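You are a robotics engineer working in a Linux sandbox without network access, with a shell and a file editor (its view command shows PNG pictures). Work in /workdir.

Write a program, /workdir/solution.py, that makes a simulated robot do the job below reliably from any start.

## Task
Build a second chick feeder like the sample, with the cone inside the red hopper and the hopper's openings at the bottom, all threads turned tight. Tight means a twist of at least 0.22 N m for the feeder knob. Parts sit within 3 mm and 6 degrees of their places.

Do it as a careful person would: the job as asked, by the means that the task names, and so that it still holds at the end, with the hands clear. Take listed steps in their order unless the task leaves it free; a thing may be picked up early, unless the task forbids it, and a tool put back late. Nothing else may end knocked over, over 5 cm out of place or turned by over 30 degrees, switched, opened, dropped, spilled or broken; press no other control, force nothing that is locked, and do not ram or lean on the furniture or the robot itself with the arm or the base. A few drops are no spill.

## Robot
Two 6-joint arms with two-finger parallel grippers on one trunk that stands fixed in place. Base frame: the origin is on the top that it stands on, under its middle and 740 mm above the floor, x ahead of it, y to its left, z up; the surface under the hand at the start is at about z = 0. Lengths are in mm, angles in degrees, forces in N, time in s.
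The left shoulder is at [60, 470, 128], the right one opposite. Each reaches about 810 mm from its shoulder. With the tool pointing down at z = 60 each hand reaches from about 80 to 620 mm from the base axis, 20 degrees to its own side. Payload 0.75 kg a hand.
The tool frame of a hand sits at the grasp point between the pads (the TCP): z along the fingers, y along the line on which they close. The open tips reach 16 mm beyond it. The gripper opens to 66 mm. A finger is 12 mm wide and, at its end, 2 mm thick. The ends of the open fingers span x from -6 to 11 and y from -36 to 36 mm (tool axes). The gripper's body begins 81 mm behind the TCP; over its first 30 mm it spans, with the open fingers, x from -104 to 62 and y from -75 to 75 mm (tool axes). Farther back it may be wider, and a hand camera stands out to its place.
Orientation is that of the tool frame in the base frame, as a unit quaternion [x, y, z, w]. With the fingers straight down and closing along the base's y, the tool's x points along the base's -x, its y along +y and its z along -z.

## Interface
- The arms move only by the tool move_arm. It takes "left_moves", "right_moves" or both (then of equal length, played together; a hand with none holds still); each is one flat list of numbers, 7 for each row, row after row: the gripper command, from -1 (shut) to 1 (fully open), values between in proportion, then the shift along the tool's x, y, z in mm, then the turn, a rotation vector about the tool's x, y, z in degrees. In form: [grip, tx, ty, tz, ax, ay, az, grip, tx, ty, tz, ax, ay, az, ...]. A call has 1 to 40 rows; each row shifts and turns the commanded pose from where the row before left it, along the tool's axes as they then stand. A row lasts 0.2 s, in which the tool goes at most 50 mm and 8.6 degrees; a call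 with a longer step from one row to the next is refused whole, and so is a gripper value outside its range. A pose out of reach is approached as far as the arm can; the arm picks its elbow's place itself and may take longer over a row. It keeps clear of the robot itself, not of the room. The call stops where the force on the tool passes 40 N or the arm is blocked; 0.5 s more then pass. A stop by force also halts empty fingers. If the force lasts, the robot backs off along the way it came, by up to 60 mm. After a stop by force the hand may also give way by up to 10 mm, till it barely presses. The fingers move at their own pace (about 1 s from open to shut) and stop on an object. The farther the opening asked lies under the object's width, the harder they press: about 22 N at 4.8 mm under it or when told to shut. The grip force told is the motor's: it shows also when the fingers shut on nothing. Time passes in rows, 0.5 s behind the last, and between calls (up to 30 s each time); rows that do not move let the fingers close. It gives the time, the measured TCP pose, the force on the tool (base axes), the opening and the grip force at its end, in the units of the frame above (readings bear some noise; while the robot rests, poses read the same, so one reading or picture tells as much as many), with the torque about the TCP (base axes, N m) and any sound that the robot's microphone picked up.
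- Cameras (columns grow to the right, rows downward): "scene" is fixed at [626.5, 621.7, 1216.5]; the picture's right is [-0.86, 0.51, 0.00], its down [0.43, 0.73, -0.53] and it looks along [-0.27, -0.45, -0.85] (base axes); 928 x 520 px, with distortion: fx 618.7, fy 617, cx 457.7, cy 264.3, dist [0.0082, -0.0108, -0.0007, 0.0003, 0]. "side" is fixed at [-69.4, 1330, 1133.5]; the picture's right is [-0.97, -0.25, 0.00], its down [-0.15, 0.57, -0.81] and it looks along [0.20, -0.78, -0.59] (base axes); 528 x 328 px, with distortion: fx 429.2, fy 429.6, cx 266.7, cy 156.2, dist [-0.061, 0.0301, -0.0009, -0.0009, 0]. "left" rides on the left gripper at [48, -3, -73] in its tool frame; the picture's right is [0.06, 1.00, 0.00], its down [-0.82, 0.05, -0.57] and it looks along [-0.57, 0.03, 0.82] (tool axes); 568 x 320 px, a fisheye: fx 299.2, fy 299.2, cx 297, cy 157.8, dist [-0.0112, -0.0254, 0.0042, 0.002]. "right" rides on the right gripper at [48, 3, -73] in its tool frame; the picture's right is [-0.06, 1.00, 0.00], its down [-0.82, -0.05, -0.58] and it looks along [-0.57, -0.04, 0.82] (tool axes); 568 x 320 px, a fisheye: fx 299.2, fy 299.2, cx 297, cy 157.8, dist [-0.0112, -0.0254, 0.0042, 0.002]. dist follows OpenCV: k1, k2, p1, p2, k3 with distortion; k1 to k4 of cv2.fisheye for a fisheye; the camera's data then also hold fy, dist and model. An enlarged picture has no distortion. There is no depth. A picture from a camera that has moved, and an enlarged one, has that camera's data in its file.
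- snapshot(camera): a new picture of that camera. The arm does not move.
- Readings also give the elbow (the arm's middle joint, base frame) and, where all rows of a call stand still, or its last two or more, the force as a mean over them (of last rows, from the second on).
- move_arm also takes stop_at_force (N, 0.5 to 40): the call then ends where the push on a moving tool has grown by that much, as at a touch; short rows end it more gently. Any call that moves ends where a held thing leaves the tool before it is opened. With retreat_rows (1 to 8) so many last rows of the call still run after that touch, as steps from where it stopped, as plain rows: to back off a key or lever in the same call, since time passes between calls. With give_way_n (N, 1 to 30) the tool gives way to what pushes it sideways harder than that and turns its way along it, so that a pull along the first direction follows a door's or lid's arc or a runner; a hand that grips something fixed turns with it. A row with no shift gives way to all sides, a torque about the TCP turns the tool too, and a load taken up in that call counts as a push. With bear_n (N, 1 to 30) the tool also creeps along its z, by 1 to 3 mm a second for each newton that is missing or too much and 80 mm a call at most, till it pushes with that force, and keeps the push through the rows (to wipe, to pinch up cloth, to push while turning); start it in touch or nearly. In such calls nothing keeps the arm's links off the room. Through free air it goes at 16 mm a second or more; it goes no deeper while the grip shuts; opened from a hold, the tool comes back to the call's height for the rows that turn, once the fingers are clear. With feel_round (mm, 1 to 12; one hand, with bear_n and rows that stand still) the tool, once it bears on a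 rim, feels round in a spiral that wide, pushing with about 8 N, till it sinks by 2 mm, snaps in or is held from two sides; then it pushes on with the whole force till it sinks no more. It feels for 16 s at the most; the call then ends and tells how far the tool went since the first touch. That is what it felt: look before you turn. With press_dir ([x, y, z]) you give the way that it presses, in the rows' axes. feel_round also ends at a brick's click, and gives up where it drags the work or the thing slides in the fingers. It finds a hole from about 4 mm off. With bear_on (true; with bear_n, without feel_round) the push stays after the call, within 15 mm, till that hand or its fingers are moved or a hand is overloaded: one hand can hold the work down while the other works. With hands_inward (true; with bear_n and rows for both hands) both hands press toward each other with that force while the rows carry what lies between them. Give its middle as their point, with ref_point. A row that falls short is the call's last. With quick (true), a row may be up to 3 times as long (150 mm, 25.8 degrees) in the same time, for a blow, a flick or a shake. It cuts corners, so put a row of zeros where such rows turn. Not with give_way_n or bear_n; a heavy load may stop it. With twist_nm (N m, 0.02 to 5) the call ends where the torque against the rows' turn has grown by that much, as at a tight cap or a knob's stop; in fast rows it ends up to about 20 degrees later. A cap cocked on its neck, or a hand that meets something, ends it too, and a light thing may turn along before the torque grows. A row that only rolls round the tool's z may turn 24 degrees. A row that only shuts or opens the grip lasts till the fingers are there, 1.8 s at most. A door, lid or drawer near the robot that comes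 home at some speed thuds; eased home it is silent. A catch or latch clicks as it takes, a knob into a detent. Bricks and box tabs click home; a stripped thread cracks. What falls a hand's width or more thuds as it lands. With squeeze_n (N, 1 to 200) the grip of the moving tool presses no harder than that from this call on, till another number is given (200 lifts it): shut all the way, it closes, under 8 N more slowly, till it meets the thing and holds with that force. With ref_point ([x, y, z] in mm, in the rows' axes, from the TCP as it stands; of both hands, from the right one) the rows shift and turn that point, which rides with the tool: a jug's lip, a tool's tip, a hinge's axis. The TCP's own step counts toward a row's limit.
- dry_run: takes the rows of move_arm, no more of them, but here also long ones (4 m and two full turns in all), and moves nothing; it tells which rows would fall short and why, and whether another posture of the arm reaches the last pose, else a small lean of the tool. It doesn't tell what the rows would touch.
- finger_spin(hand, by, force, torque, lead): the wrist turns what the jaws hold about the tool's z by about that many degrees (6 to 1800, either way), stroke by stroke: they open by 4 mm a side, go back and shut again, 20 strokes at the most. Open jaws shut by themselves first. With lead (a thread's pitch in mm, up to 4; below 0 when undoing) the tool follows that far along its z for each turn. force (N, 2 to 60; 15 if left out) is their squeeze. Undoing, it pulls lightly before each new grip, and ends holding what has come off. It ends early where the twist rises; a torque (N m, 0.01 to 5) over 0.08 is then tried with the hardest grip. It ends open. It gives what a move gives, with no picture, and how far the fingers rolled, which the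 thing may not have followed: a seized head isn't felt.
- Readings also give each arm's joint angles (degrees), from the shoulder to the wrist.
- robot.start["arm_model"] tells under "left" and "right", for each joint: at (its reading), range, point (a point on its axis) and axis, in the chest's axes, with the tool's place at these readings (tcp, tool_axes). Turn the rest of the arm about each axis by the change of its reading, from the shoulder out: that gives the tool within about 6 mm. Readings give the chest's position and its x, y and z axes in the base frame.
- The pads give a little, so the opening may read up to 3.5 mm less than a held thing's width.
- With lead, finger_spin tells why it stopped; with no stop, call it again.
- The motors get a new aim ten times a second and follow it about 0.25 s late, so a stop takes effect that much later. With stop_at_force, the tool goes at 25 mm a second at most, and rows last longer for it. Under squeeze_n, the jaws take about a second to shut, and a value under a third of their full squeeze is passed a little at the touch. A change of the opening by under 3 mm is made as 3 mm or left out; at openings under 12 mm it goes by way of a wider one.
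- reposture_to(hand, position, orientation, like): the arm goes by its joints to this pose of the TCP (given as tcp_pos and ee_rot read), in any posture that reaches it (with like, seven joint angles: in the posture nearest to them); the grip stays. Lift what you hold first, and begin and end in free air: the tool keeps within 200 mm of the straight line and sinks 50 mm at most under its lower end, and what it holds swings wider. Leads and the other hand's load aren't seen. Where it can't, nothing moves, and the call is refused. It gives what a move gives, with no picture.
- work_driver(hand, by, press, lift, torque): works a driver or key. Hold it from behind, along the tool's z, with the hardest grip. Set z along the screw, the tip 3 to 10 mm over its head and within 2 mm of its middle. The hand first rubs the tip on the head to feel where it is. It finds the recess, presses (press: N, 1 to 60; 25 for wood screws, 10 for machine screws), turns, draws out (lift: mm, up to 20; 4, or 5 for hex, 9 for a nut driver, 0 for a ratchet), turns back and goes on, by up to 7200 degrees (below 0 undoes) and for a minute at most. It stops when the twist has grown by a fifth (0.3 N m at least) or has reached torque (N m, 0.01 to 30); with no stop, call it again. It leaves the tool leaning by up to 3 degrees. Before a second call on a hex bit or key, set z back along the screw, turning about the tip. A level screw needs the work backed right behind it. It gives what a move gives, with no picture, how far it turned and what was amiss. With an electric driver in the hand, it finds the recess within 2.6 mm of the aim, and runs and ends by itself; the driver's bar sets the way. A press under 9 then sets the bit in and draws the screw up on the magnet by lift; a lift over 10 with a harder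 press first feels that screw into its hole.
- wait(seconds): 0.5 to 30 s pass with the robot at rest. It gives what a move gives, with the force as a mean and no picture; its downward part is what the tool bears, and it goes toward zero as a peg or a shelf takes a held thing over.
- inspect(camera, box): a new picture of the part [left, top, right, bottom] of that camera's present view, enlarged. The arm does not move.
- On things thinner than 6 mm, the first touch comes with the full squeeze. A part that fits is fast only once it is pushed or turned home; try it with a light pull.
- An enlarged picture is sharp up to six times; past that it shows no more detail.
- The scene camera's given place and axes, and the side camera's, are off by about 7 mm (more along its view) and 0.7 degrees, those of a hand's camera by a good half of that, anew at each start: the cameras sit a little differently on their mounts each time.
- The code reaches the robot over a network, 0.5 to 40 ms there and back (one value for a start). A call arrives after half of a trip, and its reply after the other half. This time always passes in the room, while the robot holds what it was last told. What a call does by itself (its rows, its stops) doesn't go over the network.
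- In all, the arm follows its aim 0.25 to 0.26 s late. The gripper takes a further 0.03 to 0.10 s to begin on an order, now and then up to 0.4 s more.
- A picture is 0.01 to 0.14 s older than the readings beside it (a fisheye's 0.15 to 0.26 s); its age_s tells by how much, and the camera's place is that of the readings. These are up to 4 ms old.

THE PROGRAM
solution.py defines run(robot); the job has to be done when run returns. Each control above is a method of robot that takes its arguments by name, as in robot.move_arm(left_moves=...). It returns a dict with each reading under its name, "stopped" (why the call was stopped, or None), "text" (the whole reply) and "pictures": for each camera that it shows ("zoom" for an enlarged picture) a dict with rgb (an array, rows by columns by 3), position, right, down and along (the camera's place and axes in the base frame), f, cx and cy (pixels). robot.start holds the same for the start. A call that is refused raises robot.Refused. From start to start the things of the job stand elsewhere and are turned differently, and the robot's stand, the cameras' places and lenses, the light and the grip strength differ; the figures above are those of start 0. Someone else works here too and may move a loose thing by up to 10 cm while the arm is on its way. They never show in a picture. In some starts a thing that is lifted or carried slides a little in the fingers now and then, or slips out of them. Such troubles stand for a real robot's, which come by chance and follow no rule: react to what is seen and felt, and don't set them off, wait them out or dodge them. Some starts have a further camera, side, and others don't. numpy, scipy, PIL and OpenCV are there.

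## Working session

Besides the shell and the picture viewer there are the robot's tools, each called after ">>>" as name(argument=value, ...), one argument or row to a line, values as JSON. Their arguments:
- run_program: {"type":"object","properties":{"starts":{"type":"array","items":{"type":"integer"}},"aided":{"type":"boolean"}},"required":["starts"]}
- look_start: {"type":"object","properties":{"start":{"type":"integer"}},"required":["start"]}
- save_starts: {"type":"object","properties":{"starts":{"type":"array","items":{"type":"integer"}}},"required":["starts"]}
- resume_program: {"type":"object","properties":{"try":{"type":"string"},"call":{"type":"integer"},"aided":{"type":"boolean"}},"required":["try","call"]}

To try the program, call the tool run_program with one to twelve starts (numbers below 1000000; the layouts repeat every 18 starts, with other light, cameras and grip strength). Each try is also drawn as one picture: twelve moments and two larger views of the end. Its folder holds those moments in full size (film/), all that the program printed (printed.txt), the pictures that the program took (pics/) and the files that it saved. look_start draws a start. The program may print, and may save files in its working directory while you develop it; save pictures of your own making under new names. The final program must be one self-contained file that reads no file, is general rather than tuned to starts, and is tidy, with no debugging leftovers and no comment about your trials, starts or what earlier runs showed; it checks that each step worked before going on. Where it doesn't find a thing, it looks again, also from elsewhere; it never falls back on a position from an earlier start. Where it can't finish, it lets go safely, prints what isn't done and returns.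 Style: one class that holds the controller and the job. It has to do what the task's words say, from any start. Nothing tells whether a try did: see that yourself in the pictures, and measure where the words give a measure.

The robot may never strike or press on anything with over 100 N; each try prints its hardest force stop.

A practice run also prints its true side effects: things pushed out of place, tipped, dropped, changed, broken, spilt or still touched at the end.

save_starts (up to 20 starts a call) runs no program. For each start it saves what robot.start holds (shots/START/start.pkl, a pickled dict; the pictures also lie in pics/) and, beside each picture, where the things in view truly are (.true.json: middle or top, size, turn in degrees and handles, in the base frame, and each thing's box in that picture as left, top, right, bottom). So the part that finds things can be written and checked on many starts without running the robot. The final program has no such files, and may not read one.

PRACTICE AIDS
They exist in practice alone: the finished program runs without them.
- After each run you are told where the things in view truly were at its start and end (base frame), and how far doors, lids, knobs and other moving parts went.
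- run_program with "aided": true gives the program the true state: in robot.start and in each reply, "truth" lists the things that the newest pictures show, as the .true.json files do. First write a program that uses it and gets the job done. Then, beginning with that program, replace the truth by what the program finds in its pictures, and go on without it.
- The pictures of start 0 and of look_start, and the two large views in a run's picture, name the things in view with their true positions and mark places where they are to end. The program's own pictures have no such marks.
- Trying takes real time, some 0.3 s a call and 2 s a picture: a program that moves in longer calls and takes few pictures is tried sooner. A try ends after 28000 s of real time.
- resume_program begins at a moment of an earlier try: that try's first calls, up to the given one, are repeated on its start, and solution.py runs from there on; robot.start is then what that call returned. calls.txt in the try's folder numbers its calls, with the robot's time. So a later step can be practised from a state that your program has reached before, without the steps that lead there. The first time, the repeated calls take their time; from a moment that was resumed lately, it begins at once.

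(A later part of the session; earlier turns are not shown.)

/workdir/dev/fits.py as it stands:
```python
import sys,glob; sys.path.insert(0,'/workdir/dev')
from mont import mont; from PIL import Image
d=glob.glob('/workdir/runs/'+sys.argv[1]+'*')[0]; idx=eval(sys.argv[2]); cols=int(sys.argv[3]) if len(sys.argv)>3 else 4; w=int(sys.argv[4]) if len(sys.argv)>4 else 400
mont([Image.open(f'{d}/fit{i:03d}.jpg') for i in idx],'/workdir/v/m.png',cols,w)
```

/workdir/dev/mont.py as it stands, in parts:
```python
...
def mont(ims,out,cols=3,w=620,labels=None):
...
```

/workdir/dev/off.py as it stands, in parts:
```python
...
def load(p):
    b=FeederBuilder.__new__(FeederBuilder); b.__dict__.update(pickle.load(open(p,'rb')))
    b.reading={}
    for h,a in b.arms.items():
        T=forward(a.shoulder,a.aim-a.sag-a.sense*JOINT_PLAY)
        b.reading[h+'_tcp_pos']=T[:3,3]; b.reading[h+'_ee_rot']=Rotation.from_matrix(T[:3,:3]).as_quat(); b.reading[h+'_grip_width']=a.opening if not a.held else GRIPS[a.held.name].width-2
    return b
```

```bash
cd /workdir && ls shots shots/0 shots/0/pics; python3 - <<'E'
import json
d=json.load(open('/workdir/shots/0/pics/000_scene.true.json')) if __import__('os').path.exists('/workdir/shots/0/pics/000_scene.true.json') else None
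print(json.dumps(d)[:3000])
E
cat dev/mont.py; grep -n "tube" runs/037_start38/log.txt | head -20
```

```text
shots:
0
1
10
11
12
13
14
15
16
17
2
3
37
38
4
41
47
5
50
51
52
53
6
66
67
7
8
9

shots/0:
pics
start.pkl

shots/0/pics:
000_left.json
000_left.png
000_left.true.json
000_right.json
000_right.png
000_right.true.json
000_scene.json
000_scene.png
000_scene.true.json
000_side.json
000_side.png
000_side.true.json
{"time_s": 0.0, "things": [{"name": "feeder dish", "centre": [454.0, -128.0, 83.0], "size": [170.0, 170.0, 165.0], "yaw": 85.0, "tilt": 0, "foot_top_z": [0.0, 165.0], "box": [312, 231, 389, 306]}, {"name": "guard bar", "centre": [313.0, 325.0, 51.0], "size": [16.0, 16.0, 94.0], "yaw": -90.0, "tilt": 0, "foot_top_z": [4.0, 98.0], "box": [511, 387, 521, 408]}, {"name": "guard bar", "centre": [313.0, 275.0, 51.0], "size": [16.0, 16.0, 94.0], "yaw": -90.0, "tilt": 0, "foot_top_z": [4.0, 98.0], "box": [497, 366, 507, 387]}, {"name": "guard bar", "centre": [313.0, 225.0, 51.0], "size": [16.0, 16.0, 94.0], "yaw": -90.0, "tilt": 0, "foot_top_z": [4.0, 98.0], "box": [484, 346, 493, 367]}, {"name": "guard bar", "centre": [313.0, 175.0, 51.0], "size": [16.0, 16.0, 94.0], "yaw": -90.0, "tilt": 0, "foot_top_z": [4.0, 98.0], "box": [471, 326, 480, 347]}, {"name": "guard bar", "centre": [257.0, 300.0, 51.0], "size": [16.0, 16.0, 94.0], "yaw": -90.0, "tilt": 0, "foot_top_z": [4.0, 98.0], "box": [526, 363, 538, 383]}, {"name": "guard bar", "centre": [257.0, 250.0, 51.0], "size": [16.0, 16.0, 94.0], "yaw": -90.0, "tilt": 0, "foot_top_z": [4.0, 98.0], "box": [513, 343, 523, 364]}, {"name": "guard bar", "centre": [257.0, 200.0, 51.0], "size": [16.0, 16.0, 94.0], "yaw": -90.0, "tilt": 0, "foot_top_z": [4.0, 98.0], "box": [500, 323, 509, 344]}, {"name": "spreader cone", "centre":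 [406.0, 189.0, 24.0], "size": [46.0, 46.0, 48.0], "yaw": -44.0, "tilt": 0, "foot_top_z": [0.0, 48.0], "box": [429, 362, 451, 386]}, {"name": "guard ring", "centre": [194.0, -271.0, 6.0], "size": [170.0, 170.0, 12.0], "yaw": 143.0, "tilt": 0, "foot_top_z": [0.0, 12.0], "box": [387, 157, 455, 202]}, {"name": "hopper tube", "centre": [482.0, 387.0, 63.0], "size": [56.0, 56.0, 125.0], "yaw": -151.0, "tilt": 0, "foot_top_z": [0.0, 125.0], "box": [441, 445, 474, 493]}, {"name": "hopper lid", "centre": [227.0, -59.0, 12.0], "size": [58.0, 58.0, 23.0], "yaw": -122.0, "tilt": 0, "foot_top_z": [0.0, 23.0], "box": [447, 237, 465, 261]}, {"name": "feeder knob", "centre": [360.0, -393.0, 16.0], "size": [34.0, 34.0, 31.0], "yaw": -58.0, "tilt": 0, "foot_top_z": [0.0, 31.0], "box": [332, 168, 347, 184]}, {"name": "sample feeder", "centre": [620.0, 140.0, 91.0], "size": [170.0, 170.0, 182.0], "yaw": -80.0, "tilt": 0, "foot_top_z": [0.0, 182.0], "box": [297, 347, 378, 448]}, {"name": "sample sign", "centre": [610.0, -90.0, 30.0], "size": [140.0, 40.0, 60.0], "yaw": -94.0, "tilt": 0, "foot_top_z": [0.0, 60.0], "box": [275, 280, 315, 347]}]}
import sys,pickle,numpy as np
from PIL import Image,ImageDraw
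def mont(ims,out,cols=3,w=620,labels=None):
    ims=[Image.fromarray(i) if isinstance(i,np.ndarray) else i for i in ims]
    h=int(w*max(i.height/i.width for i in ims)); rows=-(-len(ims)//cols)
    M=Image.new('RGB',(w*cols,h*rows))
    for i,im in enumerate(ims):
        s=min(w/im.width,h/im.height); im=im.resize((int(im.width*s),int(im.height*s)),Image.LANCZOS)
        if labels: ImageDraw.Draw(im).text((3,3),str(labels[i]),fill=(0,255,255))
        M.paste(im,((i%cols)*w,(i//cols)*h))
    M.save(out)
if __name__=='__main__':
    S=pickle.load(open(sys.argv[1]+'/shots.pkl','rb'))
    idx=eval(sys.argv[2]) if len(sys.argv)>2 else range(len(S))
    cols=int(sys.argv[3]) if len(sys.argv)>3 else 3
    w=int(sys.argv[4]) if len(sys.argv)>4 else 520
    mont([S[i]['pic']['rgb'] for i in idx],'/workdir/v/m.png',cols,w,[f"{i} {S[i]['tag']}" for i in idx])
34:[47 t97] search ['sample', 'ring', 'rack', 'tube', 'lid', 'cone', 'knob']
35:   fit30 dish+knob+lid+ring+tube 0.22 n472 [241.5 268.4  -0.7] yaw 154.0 lean 0.1 d [-9.6  2.3 -0.7]
38:   fit33 tube 0.77 n151 [138.7 165.5   0.1] yaw 77.4 lean 0.2 d [-1.5 -9.6  0.1]
42:   fit37 dish+knob+lid+ring+tube 0.74 n666 [619.5 143.2  -1.9] yaw 125.6 lean 0.3 d [ 9.7 -3.4 -1.9]
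246:[430 t604] install tube [ 0.  0. 10.]
247:[430 t604] plan tube [324.  40.  11.]
249:[430 t604] pick left tube [139. 165.   0.] [ -4.   0. 116.]  32 0
250:   fit86 tube 0.96 n200 [142.7 163.7   0.8] yaw 80.7 lean 0.4 d [ 3.3 -1.9  0.7]
251:   fit87 tube 0.94 n203 [142.5 163.8   0.7] yaw 83.4 lean 0.4 d [-0.2  0.1 -0.2]
256:   fit88 tube 0.94 n223 [ 54.2   0.2 102.5] yaw 179.9 lean 149.7 d [-1.   0.9  0.7]
262:   fit90 tube 0.94 n226 [ 55.6   0.5 101.6] yaw 179.9 lean 148.8 d [ 0.6  0.1 -0.4]
273:[495 t691] is_seated left tube [ 0.  0. 10.]
274:   fit91 tube 0.95 n157 [324.7  42.4  10.9] yaw 150.5 lean 0.5 d [-0.7  0.2  0.2]
286:   fit95 bar+cone+dish+ring+tube 0.64 n484 [323.   41.5   1.2] yaw 150.4 lean 0.4 d [-2.1 -0.7  1.1]
320:   fit103 bar+cone+dish+lid+ring+tube 0.71 n361 [324.5  42.5   0.8] yaw 150.3 lean 0.5 d [ 1.8  0.8 -0.4]
```

```bash
cd /workdir && python3 - <<'E'
import json,sys
sys.path.insert(0,'dev')
from mont import mont
from PIL import Image
ims=[];lab=[]
for s in range(18):
    d=json.load(open(f'shots/{s}/pics/000_scene.true.json'))
    t=[t for t in d['things'] if t['name']=='hopper tube']
    if not t: print(s,'none'); continue
    t=t[0]; print(s,t['centre'],t['yaw'],t['tilt'],end=' | ')
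    l,tp,r,b=t['box']; cx,cy=(l+r)/2,(tp+b)/2
    ims.append(Image.open(f'shots/{s}/pics/000_scene.png').crop((cx-36,cy-36,cx+36,cy+36))); lab.append(s)
import glob
for f in ['037_start38/fit033','037_start38/fit086','037_start38/fit088','037_start38/fit091']: ims.append(Image.open(f'runs/{f}.jpg')); lab.append(f)
mont(ims,'v/m.png',6,280,lab)
E
```

```text
0 [482.0, 387.0, 63.0] -151.0 0 | 1 [376.0, 411.0, 63.0] 65.0 0 | 2 [136.0, 163.0, 63.0] -101.0 0 | 3 [103.0, 304.0, 63.0] -121.0 0 | 4 [421.0, 333.0, 63.0] 12.0 0 | 5 [401.0, 344.0, 63.0] -109.0 0 | 6 [137.0, 331.0, 63.0] 161.0 0 | 7 [407.0, 362.0, 63.0] -98.0 0 | 8 [121.0, 173.0, 63.0] 104.0 0 | 9 [406.0, 315.0, 63.0] -87.0 0 | 10 [441.0, 199.0, 63.0] 117.0 0 | 11 [96.0, 228.0, 63.0] 173.0 0 | 12 [219.0, 373.0, 63.0] 88.0 0 | 13 [347.0, 196.0, 63.0] 133.0 0 | 14 [436.0, 404.0, 63.0] 108.0 0 | 15 [82.0, 84.0, 63.0] -43.0 0 | 16 [415.0, 300.0, 63.0] 178.0 0 | 17 [399.0, 348.0, 63.0] 174.0 0 | 
```

View /workdir/v/m.png

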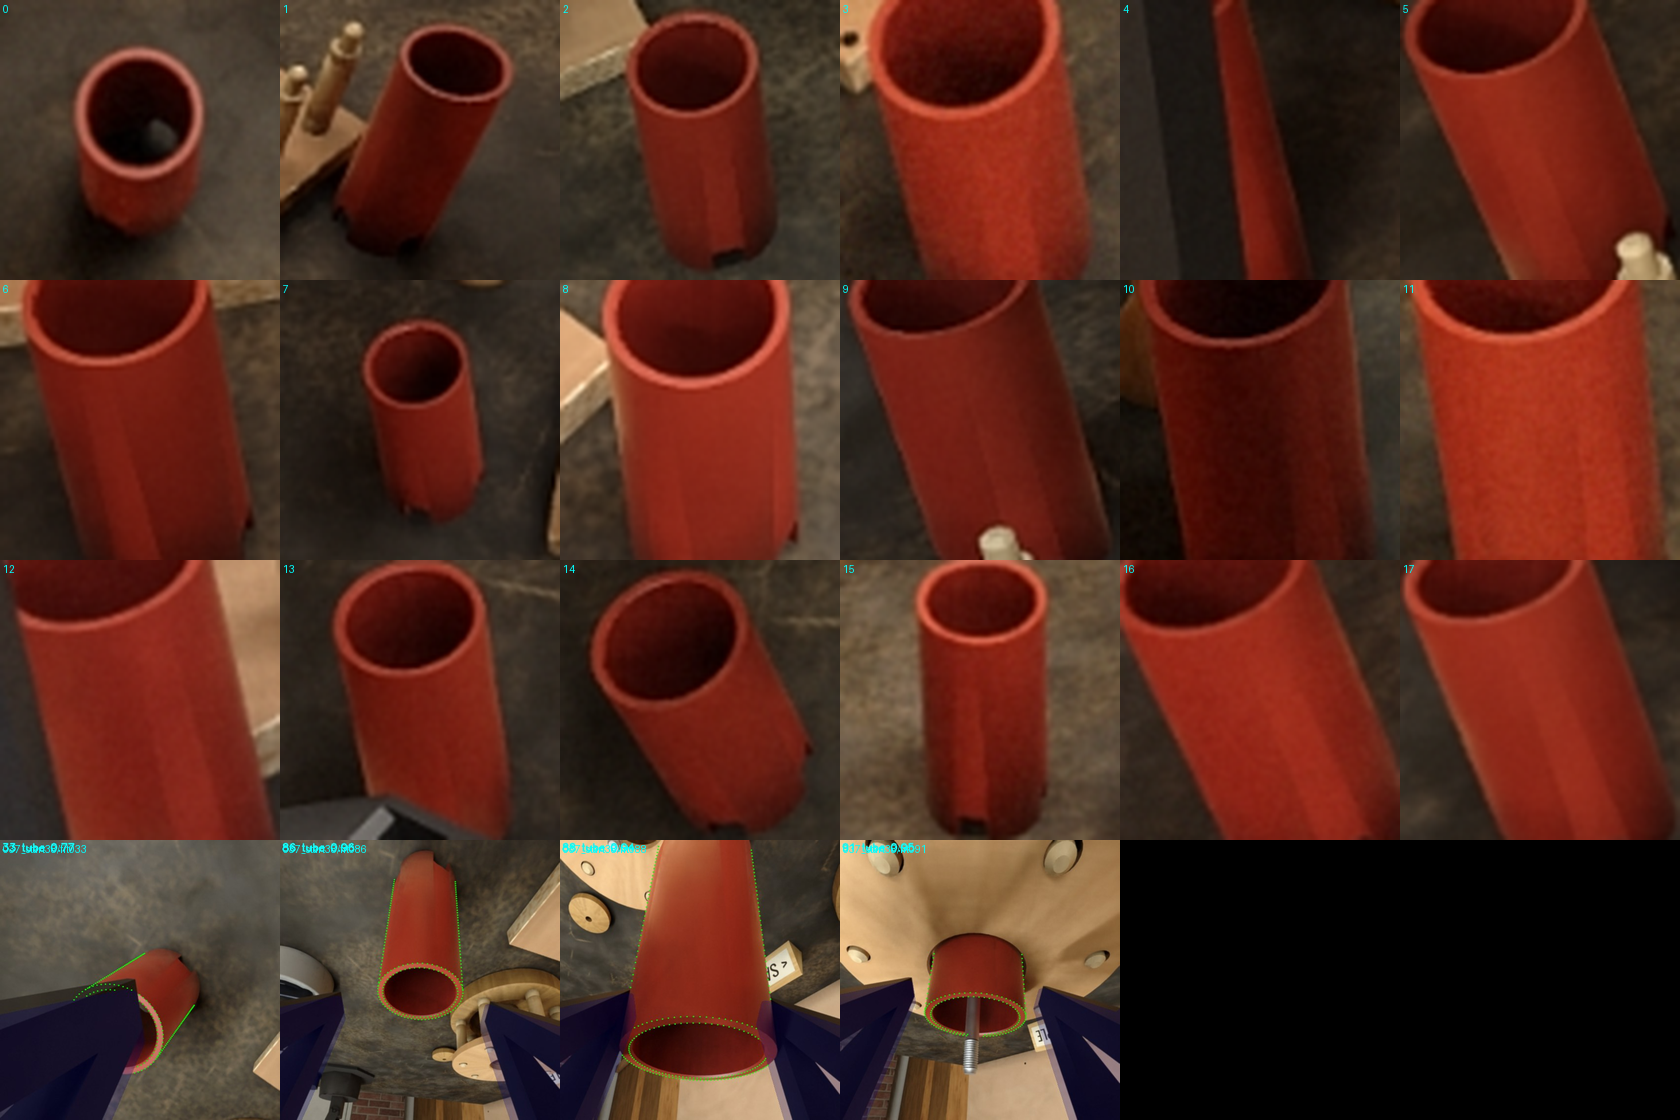

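```bash
cd /workdir && for d in runs/0{10,11,12,13,28,30,37}_*; do awk -v d=$d '/ pick /{p=$0} /DROP/{drop=1} /STOPPED/{if($0!~/torque/){ if(!drop) print d, p, "||", substr($0,1,110); drop=0}} /RAISED/&&/between/{drop=0}' $d/log.txt 2>/dev/null; done | cut -c1-250; sed -n 1,200p runs/037_start51/log.txt | grep -B3 -A8 "STOPPED" | cut -c1-170 | head -80
```

```text
runs/028_start37  ||    STOPPED move_arm stopped in row 21 (right hand): the arm was blocked; the commanded pose is now the measure
runs/030_start37  ||    STOPPED move_arm stopped in row 20 (right hand): the arm was blocked; the commanded pose is now the measure
runs/037_start51 [85 t146] pick left cone [378. 248.  -0.] [-6.  0. 46.]  32 0 ||    STOPPED move_arm stopped in row 15 (left hand): the held thing left the tool; the commanded pose is now the
runs/037_start51 [683 t1020] pick right lid [ 430. -135.   -1.] [-4.  0. 21.]  32 0 ||    STOPPED move_arm stopped in row 4 (right hand): the held thing left the tool; the commanded pose is now the
    -> 0.3 tool [380.4 253.9  47.9] F [ 1.6 -0.1  1.2] w 39.9
    -> None tool [381.5 251.6  82.1] F [-0.2  0.  -2.7] w 15.8 part [379.1 246.2  34.5] yaw -124.8 lean 0.2
[99 t170] mate left [ 0.  0. 10.]
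   STOPPED move_arm stopped in row 15 (left hand): the held thing left the tool; the commanded pose is now the measured one
   TEXT 100 heard: thud
   RAISED mate the cone isn't between the fingers any more
   RAISED install the cone isn't between the fingers any more
[100 t173] install cone [ 0.  0. 10.]
[103 t178] find cone [ 0.  0. 10.]
[105 t181] find_fallen left  cone
   anyhow57 cone 1s [604.  -1.  18.] [623. -26.  13.] [644. -37.  16.]
   fit58 cone 0.40 n136 [597.9 -25.8  20.6] yaw -96.0 lean 101.0 d [ 6.9 -5.4 -2.1]
```

```bash
cd /workdir && grep -l "left the tool" runs/*/log.txt runs/*/calls.txt 2>/dev/null; for f in $(grep -l "left the tool" runs/*/log.txt); do echo == $f; grep -B4 -A2 "left the tool" $f | grep -E "pick|mate|STOPPED|DROP|TEXT|part" | cut -c1-150; done | head -90; cat runs/037_start51/printed.txt
```

```text
runs/026_start32/log.txt
runs/037_start51/log.txt
== runs/026_start32/log.txt
   STOPPED move_arm stopped in row 2 (left hand): the held thing left the tool; the commanded pose is now the measured one
== runs/037_start51/log.txt
    -> None tool [381.5 251.6  82.1] F [-0.2  0.  -2.7] w 15.8 part [379.1 246.2  34.5] yaw -124.8 lean 0.2
[99 t170] mate left [ 0.  0. 10.]
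   STOPPED move_arm stopped in row 15 (left hand): the held thing left the tool; the commanded pose is now the measured one
   TEXT 100 heard: thud
   RAISED mate the cone isn't between the fingers any more
    -> None tool [ 109.2 -245.5   53.1] F [-0.7 -0.3 -4.2] w 56.5 part [ 132.3 -192.6   35.8] yaw -92.3 lean 1.0
[561 t838] mate right [ 0.  0. 90.]
   STOPPED move_arm stopped in row 15 (right hand): the held thing left the tool; the commanded pose is now the measured one
   TEXT 563 heard: thud
   RAISED mate the ring isn't between the fingers any more
    -> None tool [ 428.4 -139.6   55.3] F [-0.3  0.5 -2.9] w 55.6 part [ 431.  -138.7   34.2] yaw 27.2 lean 0.1
[699 t1047] mate right [  0.   0. 128.]
   STOPPED move_arm stopped in row 4 (right hand): the held thing left the tool; the commanded pose is now the measured one
   RAISED mate the lid isn't between the fingers any more
Setback: the cone isn't where it was.
Setback: the cone isn't where it was.
Setback: the cone isn't between the fingers any more.
Setback: the ring isn't where it was.
Setback: the ring isn't between the fingers any more.
Setback: the tube isn't between the fingers any more.
Setback: the lid isn't between the fingers any more.
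The feeder is built and its knob is tight.
```

```bash
cd /workdir && sed -n '/mate right \[ 0.  0. 90.\]/,$p' runs/037_start51/log.txt | grep -v roll | cut -c1-170 | head -150
```

```text
[561 t838] mate right [ 0.  0. 90.]
   STOPPED move_arm stopped in row 15 (right hand): the held thing left the tool; the commanded pose is now the measured one
   TEXT 563 heard: thud
   RAISED mate the ring isn't between the fingers any more
   RAISED install the ring isn't between the fingers any more
[563 t846] install ring [ 0.  0. 90.]
[566 t850] find ring [ 0.  0. 90.]
[568 t854] find_fallen right  ring
   anyhow146 ring 0s
   anyhow147 ring 1s
   fit148 ring 0.88 n601 [ 186.4 -186.3   -1.7] yaw -104.7 lean 0.1 d [ 1.   2.  -1.7]
   -> find False
[569 t854] plan ring [347.  76.  90.]
   -> left tilt 50.0 aside 57.3 short 0 merit 17.36 head -94.1
[569 t854] pick left ring [ 186. -186.   -2.] [-7. 57. 18.]  32 0
   fit149 ring 0.81 n342 [ 188.7 -188.2    0.5] yaw -104.2 lean 0.3 d [ 2.3 -2.   2.2]
   fit150 ring 0.89 n190 [ 188.2 -188.2    0.1] yaw -104.4 lean 0.4 d [-0.5  0.  -0.4]
[576 t873] advance left [ 246. -186.   19.]  8 
    -> 0.1 tool [ 245.7 -186.    19.3] F [-1.6  5.   1.1] w 65.9
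    -> None tool [ 243.9 -183.7   40.8] F [ 0.8 -0.9 -3.9] w 56.1 part [ 186.8 -183.6   20.6] yaw -105.2 lean 1.5
[583 t882] mate left [ 0.  0. 90.]
   fit151 ring 0.89 n110 [ 11.2 -56.5  16.3] yaw -163.8 lean 131.4 d [-1.   0.4 -0.1]
[586 t892] watch left
   fit152 bar+cone+dish 0.84 n851 [346.8  76.8  -0. ] yaw 163.0 lean 0.1 d [-0.2  0.5  0.2]
   fit153 ring 0.91 n391 [347.9  79.3 191.5] yaw -94.0 lean 2.2 d [-0.3  1.  -1.7]
[591 t900] watch left
   fit154 bar+cone+dish 0.87 n424 [346.7  76.7   0.1] yaw 163.1 lean 0.1 d [-0.  -0.1  0.1]
   fit155 ring 0.89 n491 [346.   76.9 118.6] yaw -94.2 lean 0.3 d [ 0.  -0.2 -0. ]
[593 t900] advance left [403.  88. 128.] 
    -> -0.2 tool [402.3  88.2 127.5] F [ 1.6 -0.7 -0.1] w 56.1 part [346.4  77.5 106.9] yaw -94.2 lean 0.3
[597 t904] advance left [403.  88. 121.] 
    -> -1.1 tool [402.9  87.9 119.6] F [ 1.  -0.4  0. ] w 56.1 part [346.9  77.3  99. ] yaw -94.2 lean 0.2
[600 t906] seat left [403.  88. 111.]
[600 t906] advance left [403.  88. 111.]  10
    -> 1.2 tool [404.1  87.2 111.5] F [-0.1  0.7  6.2] w 56.1 part [348.1  76.   91.2] yaw -93.8 lean 0.8
    -> None tool [404.1  87.2 111.5] F [-0.1  0.7  6.2] w 56.1 part [348.1  76.   91.2] yaw -93.8 lean 0.8
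[608 t915] is_seated left ring [ 0.  0. 90.]
   fit156 ring 0.89 n172 [347.8  75.4  91.6] yaw 163.3 lean 0.3 d [ 1.1 -1.5  1.5]
[609 t915] install tube [ 0.  0. 10.]
[609 t915] plan tube [347.  77.  11.]
   -> left tilt 15.0 aside 0.0 short 0 merit 18.6 head -86.46
[609 t915] pick left tube [84. 86. -1.] [ -2.   0. 117.]  32 0
   fit157 tube 0.96 n206 [84.6 85.3 -0.8] yaw 87.7 lean 0.4 d [ 0.8 -1.2  0.2]
   fit158 tube 0.94 n208 [84.7 85.4 -0.6] yaw 87.7 lean 0.4 d [0.1 0.1 0.3]
[616 t930] advance left [ 84.  87. 116.]  8 
    -> 0.0 tool [ 83.9  87.4 116.1] F [ 1.8 -0.1  1.5] w 65.9
    -> None tool [ 84.2  86.9 149.7] F [-0.1 -0.7 -3.4] w 55.2 part [84.7 85.2 33.5] yaw -86.6 lean 0.3
[625 t943] mate left [ 0.  0. 10.]
   DROP tube [213.2  45.  203.6] yaw -66.4 lean 0.4
   TEXT 627 heard: thud
   RAISED mate the tube isn't between the fingers any more
   RAISED install the tube isn't between the fingers any more
[628 t950] install tube [ 0.  0. 10.]
[631 t955] find tube [ 0.  0. 10.]
[633 t957] find_fallen left  tube
   anyhow159 tube 0s [214.  45.  62.]
   fit160 tube 0.96 n236 [214.7  44.9  -0.4] yaw 0.6 lean 0.3 d [ 0.7 -0.2  0.5]
   fit161 tube 0.89 n115 [214.7  44.4 126.3] yaw -179.5 lean 179.9 d [ 0.  -0.   1.7]
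   -> find_fallen 0.96 [214.7  44.9  -0.4] yaw 0.6 lean 0.3
   fit162 tube 0.96 n229 [214.7  44.8  -0.5] yaw 110.0 lean 0.3 d [-0.6  1.1 -0.5]
   -> find False
[635 t957] plan tube [347.  77.  11.]
   -> left tilt 15.0 aside 0.0 short 0 merit 18.6 head -70.01
[635 t957] pick left tube [215.  45.  -0.] [ -2.   0. 117.]  32 0
   fit163 tube 0.94 n206 [215.2  44.3  -0. ] yaw 108.0 lean 0.2 d [ 0.5 -0.4  0.4]
   fit164 tube 0.94 n208 [215.4  44.2  -0.1] yaw 108.2 lean 0.3 d [ 0.3 -0.2 -0.1]
[641 t966] advance left [215.  46. 117.]  8 
    -> -1.6 tool [214.8  46.3 114.9] F [-0.3  0.2  1.6] w 64.5
    -> None tool [215.7  47.7 146.2] F [ 0.7 -0.4 -3.4] w 55.0 part [216.   45.6  31.6] yaw -70.1 lean 0.3
[651 t979] mate left [ 0.  0. 10.]
   fit165 tube 0.88 n213 [ 26.4   0.5 111. ] yaw 179.9 lean 165.2 d [-0.5  0.9 -0.5]
   fit166 bar+cone+dish+ring 0.82 n384 [347.   76.4   0.6] yaw 163.5 lean 0.2 d [ 0.4 -0.5  0.6]
[657 t991] advance left [345.  78. 218.] 
    -> -0.2 tool [344.9  79.5 217.5] F [ 3.2 -3.2  1. ] w 55.0 part [346.6  77.1 103.5] yaw -53.3 lean 0.3
[662 t996] advance left [345.  78. 211.] 
    -> 0.6 tool [345.5  78.5 211.2] F [ 2.6 -3.3  0.7] w 55.0 part [347.4  75.6  97.2] yaw -53.4 lean 0.5
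[665 t999] seat left [345.  78. 125.]
[665 t999] advance left [345.  78. 125.]  10
    -> 0.4 tool [345.2  79.7 125.3] F [ 1.5 -2.1  7.5] w 55.0 part [349.7  73.5  11.5] yaw -53.6 lean 2.4
    -> None tool [345.2  79.7 125.3] F [ 1.5 -2.1  7.5] w 55.0 part [349.7  73.5  11.5] yaw -53.6 lean 2.4
[682 t1020] is_seated left tube [ 0.  0. 10.]
   fit167 tube 0.89 n162 [347.2  75.9  10.6] yaw 163.5 lean 0.3 d [ 0.1 -0.7 -0.6]
[683 t1020] install lid [  0.   0. 128.]
[683 t1020] plan lid [347.  76. 129.]
   -> right tilt 30.0 aside 0.0 short 0 merit 9.84 head 27.22
[683 t1020] pick right lid [ 430. -135.   -1.] [-4.  0. 21.]  32 0
   fit168 lid 1.00 n234 [ 431.1 -138.     1.3] yaw 122.7 lean 0.2 d [ 1.6 -3.1  2.3]
   fit169 lid 1.00 n231 [ 431.5 -138.4    1.9] yaw 121.3 lean 0.2 d [ 0.4 -0.4  0.6]
[690 t1035] advance right [ 428. -141.   23.]  8 
    -> -0.4 tool [ 428.5 -140.2   22.8] F [-1.9 -1.8  1.5] w 65.9
    -> None tool [ 428.4 -139.6   55.3] F [-0.3  0.5 -2.9] w 55.6 part [ 431.  -138.7   34.2] yaw 27.2 lean 0.1
[699 t1047] mate right [  0.   0. 128.]
   STOPPED move_arm stopped in row 4 (right hand): the held thing left the tool; the commanded pose is now the measured one
   RAISED mate the lid isn't between the fingers any more
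   RAISED install the lid isn't between the fingers any more
[700 t1049] install lid [  0.   0. 128.]
[703 t1054] find lid [  0.   0. 128.]
[705 t1057] find_fallen right  lid
   anyhow170 lid 0s [ 437. -141.   11.]
   fit171 lid 1.00 n273 [ 436.9 -140.    -0.2] yaw 4.9 lean 0.1 d [0.4 1.  0.1]
   fit172 lid 0.95 n258 [ 437.  -139.9   23.7] yaw -174.3 lean 179.9 d [0.  0.  0.9]
   -> find_fallen 1.0 [ 436.9 -140.    -0.2] yaw 4.9 lean 0.1
   fit173 lid 1.00 n266 [ 437.  -139.9   -0.6] yaw -142.9 lean 0.1 d [-2.6 -0.7 -0.6]
   -> find False
[707 t1057] plan lid [347.  76. 129.]
   -> right tilt 30.0 aside 0.0 short 0 merit 9.84 head 26.21
[707 t1057] pick right lid [ 437. -140.   -1.] [-4.  0. 21.]  32 0
   fit174 lid 1.00 n232 [ 437.4 -141.5    1.4] yaw -142.7 lean 0.2 d [ 0.4 -1.6  2. ]
   fit175 lid 0.99 n234 [ 437.6 -141.6    1.8] yaw -143.1 lean 0.2 d [ 0.2 -0.1  0.4]
[713 t1066] advance right [ 434. -144.   23.]  8 
    -> -0.5 tool [ 433.4 -143.5   21.9] F [-0.9 -1.   0.2] w 65.5
    -> None tool [ 435.9 -143.3   53.2] F [-0.5  0.5 -3.1] w 55.6 part [ 438.3 -141.9   32.8] yaw 26.3 lean 0.3
[722 t1078] mate right [  0.   0. 128.]
   fit176 lid 0.99 n200 [ 6.8 -0.4 19.5] yaw 180.0 lean 149.6 d [-1.  -0.5  0.4]
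   fit177 bar+cone+dish+ring+tube 0.72 n458 [347.4  76.8   1.3] yaw 163.2 lean 0.2 d [0.4 0.7 0.7]
[727 t1088] advance right [346.  74. 188.] 
    -> -1.1 tool [345.1  74.3 186.5] F [3.5 5.5 0.1] w 55.6 part [347.1  77.5 166.2] yaw 61.7 lean 0.5
[731 t1092] advance right [346.  74. 181.] 
    -> -0.9 tool [344.8  73.4 179.7] F [3.  6.7 0.9] w 55.6 part [346.8  76.5 159.4] yaw 61.7 lean 0.6
[733 t1094] seat right [346.  74. 150.]
[733 t1094] advance right [346.  74. 150.]  10
    -> 4.3 tool [345.7  73.3 154.3] F [1.  3.6 1.3] w 55.6 part [347.8  76.7 134.1] yaw 62.2 lean 0.2
[745 t1106] advance right [346.  74. 150.]  10
    -> 4.0 tool [345.7  73.5 154. ] F [1.2 1.5 7.6] w 55.4 part [348.   77.2 133.8] yaw 62.4 lean 1.1
[753 t1114] advance right [346.  74. 150.]  10
    -> -0.2 tool [346.   73.6 149.7] F [0.1 1.2 6. ] w 55.4 part [348.3  77.5 129.6] yaw 61.9 lean 1.5
    -> None tool [346.   73.6 149.7] F [0.1 1.2 6. ] w 55.4 part [348.3  77.5 129.6] yaw 61.9 lean 1.5
[759 t1121] is_seated right lid [  0.   0. 128.]
   fit178 lid 0.99 n248 [348.   76.8 130. ] yaw 163.2 lean 0.1 d [ 0.3 -0.4  0.2]
[760 t1121] install knob [  0.   0. 151.]
[760 t1121] plan knob [348.  77. 152.]
[760 t1121] restage knob
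[760 t1121] pick right knob [ 529. -142.   -1.] [ 0.  0. 26.] 
   fit179 knob 1.00 n238 [ 533.4 -147.6   -1.2] yaw 131.7 lean 0.3 d [ 4.9 -5.2 -0.4]
   fit180 knob 0.91 n251 [ 533.3 -148.1   -1.2] yaw 133.5 lean 0.3 d [-0.  -0.4  0. ]
[766 t1132] advance right [ 533. -148.   25.]  8 
    -> -2.1 tool [ 532.4 -149.2   22.7] F [-4.8 -3.8 -0.3] w 54.0
    -> None tool [ 538.2 -145.9   64.2] F [-2.3 -0.8 -2.2] w 32.8 part [ 538.5 -144.9   40.6] yaw 35.1 lean 0.9
[776 t1145] put_down right [188.  35.   0.]
   fit181 knob 0.96 n231 [-0.6 -0.3 23.4] yaw -179.7 lean 179.6 d [-0.4 -0.8 -0.2]
[779 t1154] advance right [187.  34.  23.] 
    -> -2.8 tool [187.9  35.4  20.5] F [ 0.4 -1.7  8.4] w 32.8 part [188.8  36.1  -2.8] yaw 45.7 lean 0.8
[791 t1167] plan knob [348.  77. 152.]
   -> left tilt 0.0 aside 0.0 short 0 merit 20.56 head -133.63
[791 t1167] pick left knob [188.  35.   0.] [ 0.  0. 26.]  32 0
   fit182 knob 0.96 n234 [186.4  35.2  -2. ] yaw 48.4 lean 0.3 d [-1.5  0.5 -2. ]
   fit183 knob 0.92 n251 [186.5  35.2  -2.2] yaw 47.7 lean 0.5 d [ 0.  -0.1 -0.2]
[798 t1186] advance left [186.  35.  24.]  8 
    -> 0.2 tool [186.2  34.8  24. ] F [ 0.  -1.8  1.3] w 54.2
    -> None tool [183.3  35.2  53.8] F [-0.1 -0.8 -1.5] w 32.5 part [184.7  35.5  29.3] yaw -134.2 lean 0.3
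```

```bash
cd /workdir && grep -n "RAISED" runs/037_start47/log.txt; n=$(grep -n "RAISED" runs/037_start47/log.txt | head -1 | cut -d: -f1); sed -n "$((n-32)),$((n+22))p" runs/037_start47/log.txt | cut -c1-160
```

```text
95:   RAISED install the bar isn't seen on its seat
    -> None tool [272.2  39.5  58.6] F [-2.8  2.1  8.2] w 15.8 part [277.2  36.4  11.2] yaw -33.9 lean 0.8
[111 t182] is_seated left cone [ 0.  0. 10.]
   fit43 cone 0.89 n181 [277.1  37.2  11.2] yaw 111.1 lean 0.4 d [ 0.4 -1.7  0.5]
[112 t182] install bar [-62. -30.  12.]
[112 t182] plan bar [327.  -8.  12.]
   -> left tilt 0.0 aside 0.0 short 0 merit 22.31 head -55.67
[112 t182] pick left bar [256. 302.   3.] [ 0.  0. 71.]  32 0
   fit44 bar 0.70 n169 [256.5 301.5   3.1] yaw -0.4 lean 0.4 d [ 0.1 -0.  -0.2]
   fit45 bar 0.69 n170 [256.3 301.1   3. ] yaw -0.4 lean 0.3 d [-0.7 -0.1 -0.1]
[118 t193] advance left [257. 301.  74.]  8 
    -> 0.1 tool [257.3 301.6  74.1] F [ 0.9 -0.1  1.7] w 32.0
    -> None tool [259.3 300.4 108.4] F [ 0.5 -0.3 -2.1] w 14.9 part [259.4 299.9  38.3] yaw -55.5 lean 0.5
[130 t208] mate left [-62. -30.  12.]
   fit46 bar 0.67 n156 [-1.1  0.7 69.7] yaw 179.5 lean 179.2 d [-0.7  1.2 -0.4]
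   fit47 cone+dish 0.87 n311 [276.9  38.6   0.1] yaw 110.9 lean 0.1 d [ 0.3 -0.3 -0.1]
[134 t218] advance left [326.  -9.  99.] 
    -> -0.7 tool [325.9  -8.7  97.9] F [ 3.  -6.2  5. ] w 14.9 part [326.7  -8.7  28.2] yaw -76.2 lean 0.0
[137 t221] advance left [326.  -9.  92.] 
    -> 6.4 tool [325.4 -10.1  98. ] F [ 2.5 -5.3 10.3] w 14.9 part [326.9 -11.5  28.3] yaw -76.4 lean 1.3
   fit48 bar 0.62 n158 [-1.2  1.6 69.3] yaw 179.5 lean 178.8 d [-0.1  0.2 -0.3]
   fit49 cone+dish 0.85 n404 [276.9  38.6   0. ] yaw 110.9 lean 0.1 d [-0.1  0.  -0. ]
[144 t229] advance left [326.  -9.  98.] 
    -> -0.7 tool [326.7  -8.7  97.6] F [ 2.8 -4.9  9.9] w 14.9 part [327.5  -8.8  28.2] yaw -76.5 lean 0.2
[148 t232] advance left [326.  -9.  91.] 
    -> -1.1 tool [326.2  -8.4  90.2] F [ 3.2 -4.8 12.7] w 14.9 part [327.2  -9.4  20.8] yaw -76.6 lean 0.9
[153 t237] seat left [326.  -9.  81.]
[153 t237] advance left [326.  -9.  81.]  10
    -> -3.1 tool [325.9  -7.6  78.2] F [ 2.9 -5.1 12.3] w 14.9 part [327.1  -8.7   8.8] yaw -76.4 lean 1.0
    -> None tool [325.9  -7.6  78.2] F [ 2.9 -5.1 12.3] w 14.9 part [327.1  -8.7   8.8] yaw -76.4 lean 1.0
[160 t246] is_seated left bar [-62. -30.  12.]
   fit50 bar 0.18 n180 [327.2 -10.3  19.7] yaw 110.9 lean 1.2 d [ 0.5 -0.6  7.7]
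   -> is_seated False
   RAISED install the bar isn't seen on its seat
[161 t246] install bar [-62. -30.  12.]
[161 t246] find bar [-62. -30.  12.]
[161 t246] look_at_seat bar [-62. -30.  12.]
   fit51 cone+dish 0.86 n526 [276.3  38.8   0.1] yaw 111.0 lean 0.1 d [-0.7  0.3  0.1]
[164 t257] is_seated right bar [-62. -30.  12.]
   fit52 bar 0.11 n183 [326.9  -8.6  15.8] yaw 111.0 lean 0.3 d [0.5 0.  3.6]
   -> is_seated False
   fit53 bar 0.19 n120 [331.9 -13.5   1.6] yaw 111.0 lean 2.2 d [  3.6  -5.2 -16.6]
   fit54 cone+dish 0.91 n486 [276.7  38.7  -0.4] yaw 111.0 lean 0.1 d [ 0.3 -0.2 -0.5]
[169 t267] is_seated left bar [-62. -30.  12.]
   fit55 bar 0.05 n185 [327.   -9.1  15.3] yaw 111.0 lean 0.3 d [ 0.2 -0.3  3.6]
   -> is_seated False
   fit56 bar 0.24 n90 [323.3  -5.5 -35.3] yaw 114.9 lean 18.1 d [-15.9  10.8 -55.4]
   -> look_at_seat False
[174 t276] find_fallen right  bar
   anyhow57 bar 2s [387. -54.   5.] [364. -54.  13.] [274. -53.  44.]
   fit58 bar 0.88 n185 [402.2 -98.8   7.8] yaw -143.5 lean 90.2 d [-2.  -0.7  2.4]
   fit59 bar 0.19 n151 [394.  -76.4  12. ] yaw -41.9 lean 91.1 d [-5.5  8.4 -1.5]
   fit60 bar 0.35 n156 [262.6 -37.8   0.1] yaw 5.8 lean 15.4 d [-2.4  6.2  1.4]
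   -> find_fallen 0.88 [402.2 -98.8   7.8] yaw -143.5 lean 90.2
   -> find False
[177 t276] pick_fallen bar [327.  -9.  12.]
```

```bash
cd /workdir && ls runs/037_start47/pics | sed -n '60,110p' | tr '\n' ' '; sed -n '128,142p' runs/037_start47/calls.txt | cut -c1-150; grep -n "def take_view" -A28 src/d_look.py | tail -14; cd dev; python3 fits.py 037_start47 "[44,45,46,48]" 4 450
```

```text
068_zoom.png 069_zoom.json 069_zoom.png 070_zoom.json 070_zoom.png 071_zoom.json 071_zoom.png 073_left.json 073_left.png 074_zoom.json 074_zoom.png 075_zoom.json 075_zoom.png 078_left.json 078_left.png 079_zoom.json 079_zoom.png 083_zoom.json 083_zoom.png 086_zoom.json 086_zoom.png 099_zoom.json 099_zoom.png 100_zoom.json 100_zoom.png 135_zoom.json 135_zoom.png 139_zoom.json 139_zoom.png 142_zoom.json 142_zoom.png 158_zoom.json 158_zoom.png 159_zoom.json 159_zoom.png 169_zoom.json 169_zoom.png 170_zoom.json 170_zoom.png 190_zoom.json 190_zoom.png 194_zoom.json 194_zoom.png 195_zoom.json 195_zoom.png 196_zoom.json 196_zoom.png 199_zoom.json 199_zoom.png 200_zoom.json 200_zoom.png 128 204.2 s move_arm
129 205.6 s move_arm
130 208.5 s move_arm
131 216.3 s move_arm
132 216.4 s inspect
133 216.5 s inspect
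134 218.0 s move_arm
135 219.1 s move_arm
136 220.1 s move_arm
137 221.0 s move_arm
138 221.9 s move_arm
139 222.8 s move_arm
140 223.8 s move_arm
141 226.1 s move_arm
142 226.1 s inspect
18-                return None
19-            picture = self.robot.inspect(camera=camera, box=[*low.tolist(), *high.tolist()])["pictures"]["zoom"]
20-        eye, joints = camera_of(picture), None
21-        if camera in HANDS:
22-            arm = self.arms[camera]
23-            joints = backward(arm.shoulder, eye @ invert(arm.given_mount))
24-            eye = self.tool_at(camera, joints) @ arm.mount
25-        view = view_of(picture, eye)
26-        view.joints = joints
27-        return view
28-
29-    def look(self, camera, target=None, radius=0.0):
30-        """A new view in which the robot's own hands are masked."""
31-        view = self.take_view(camera, target, radius)
```

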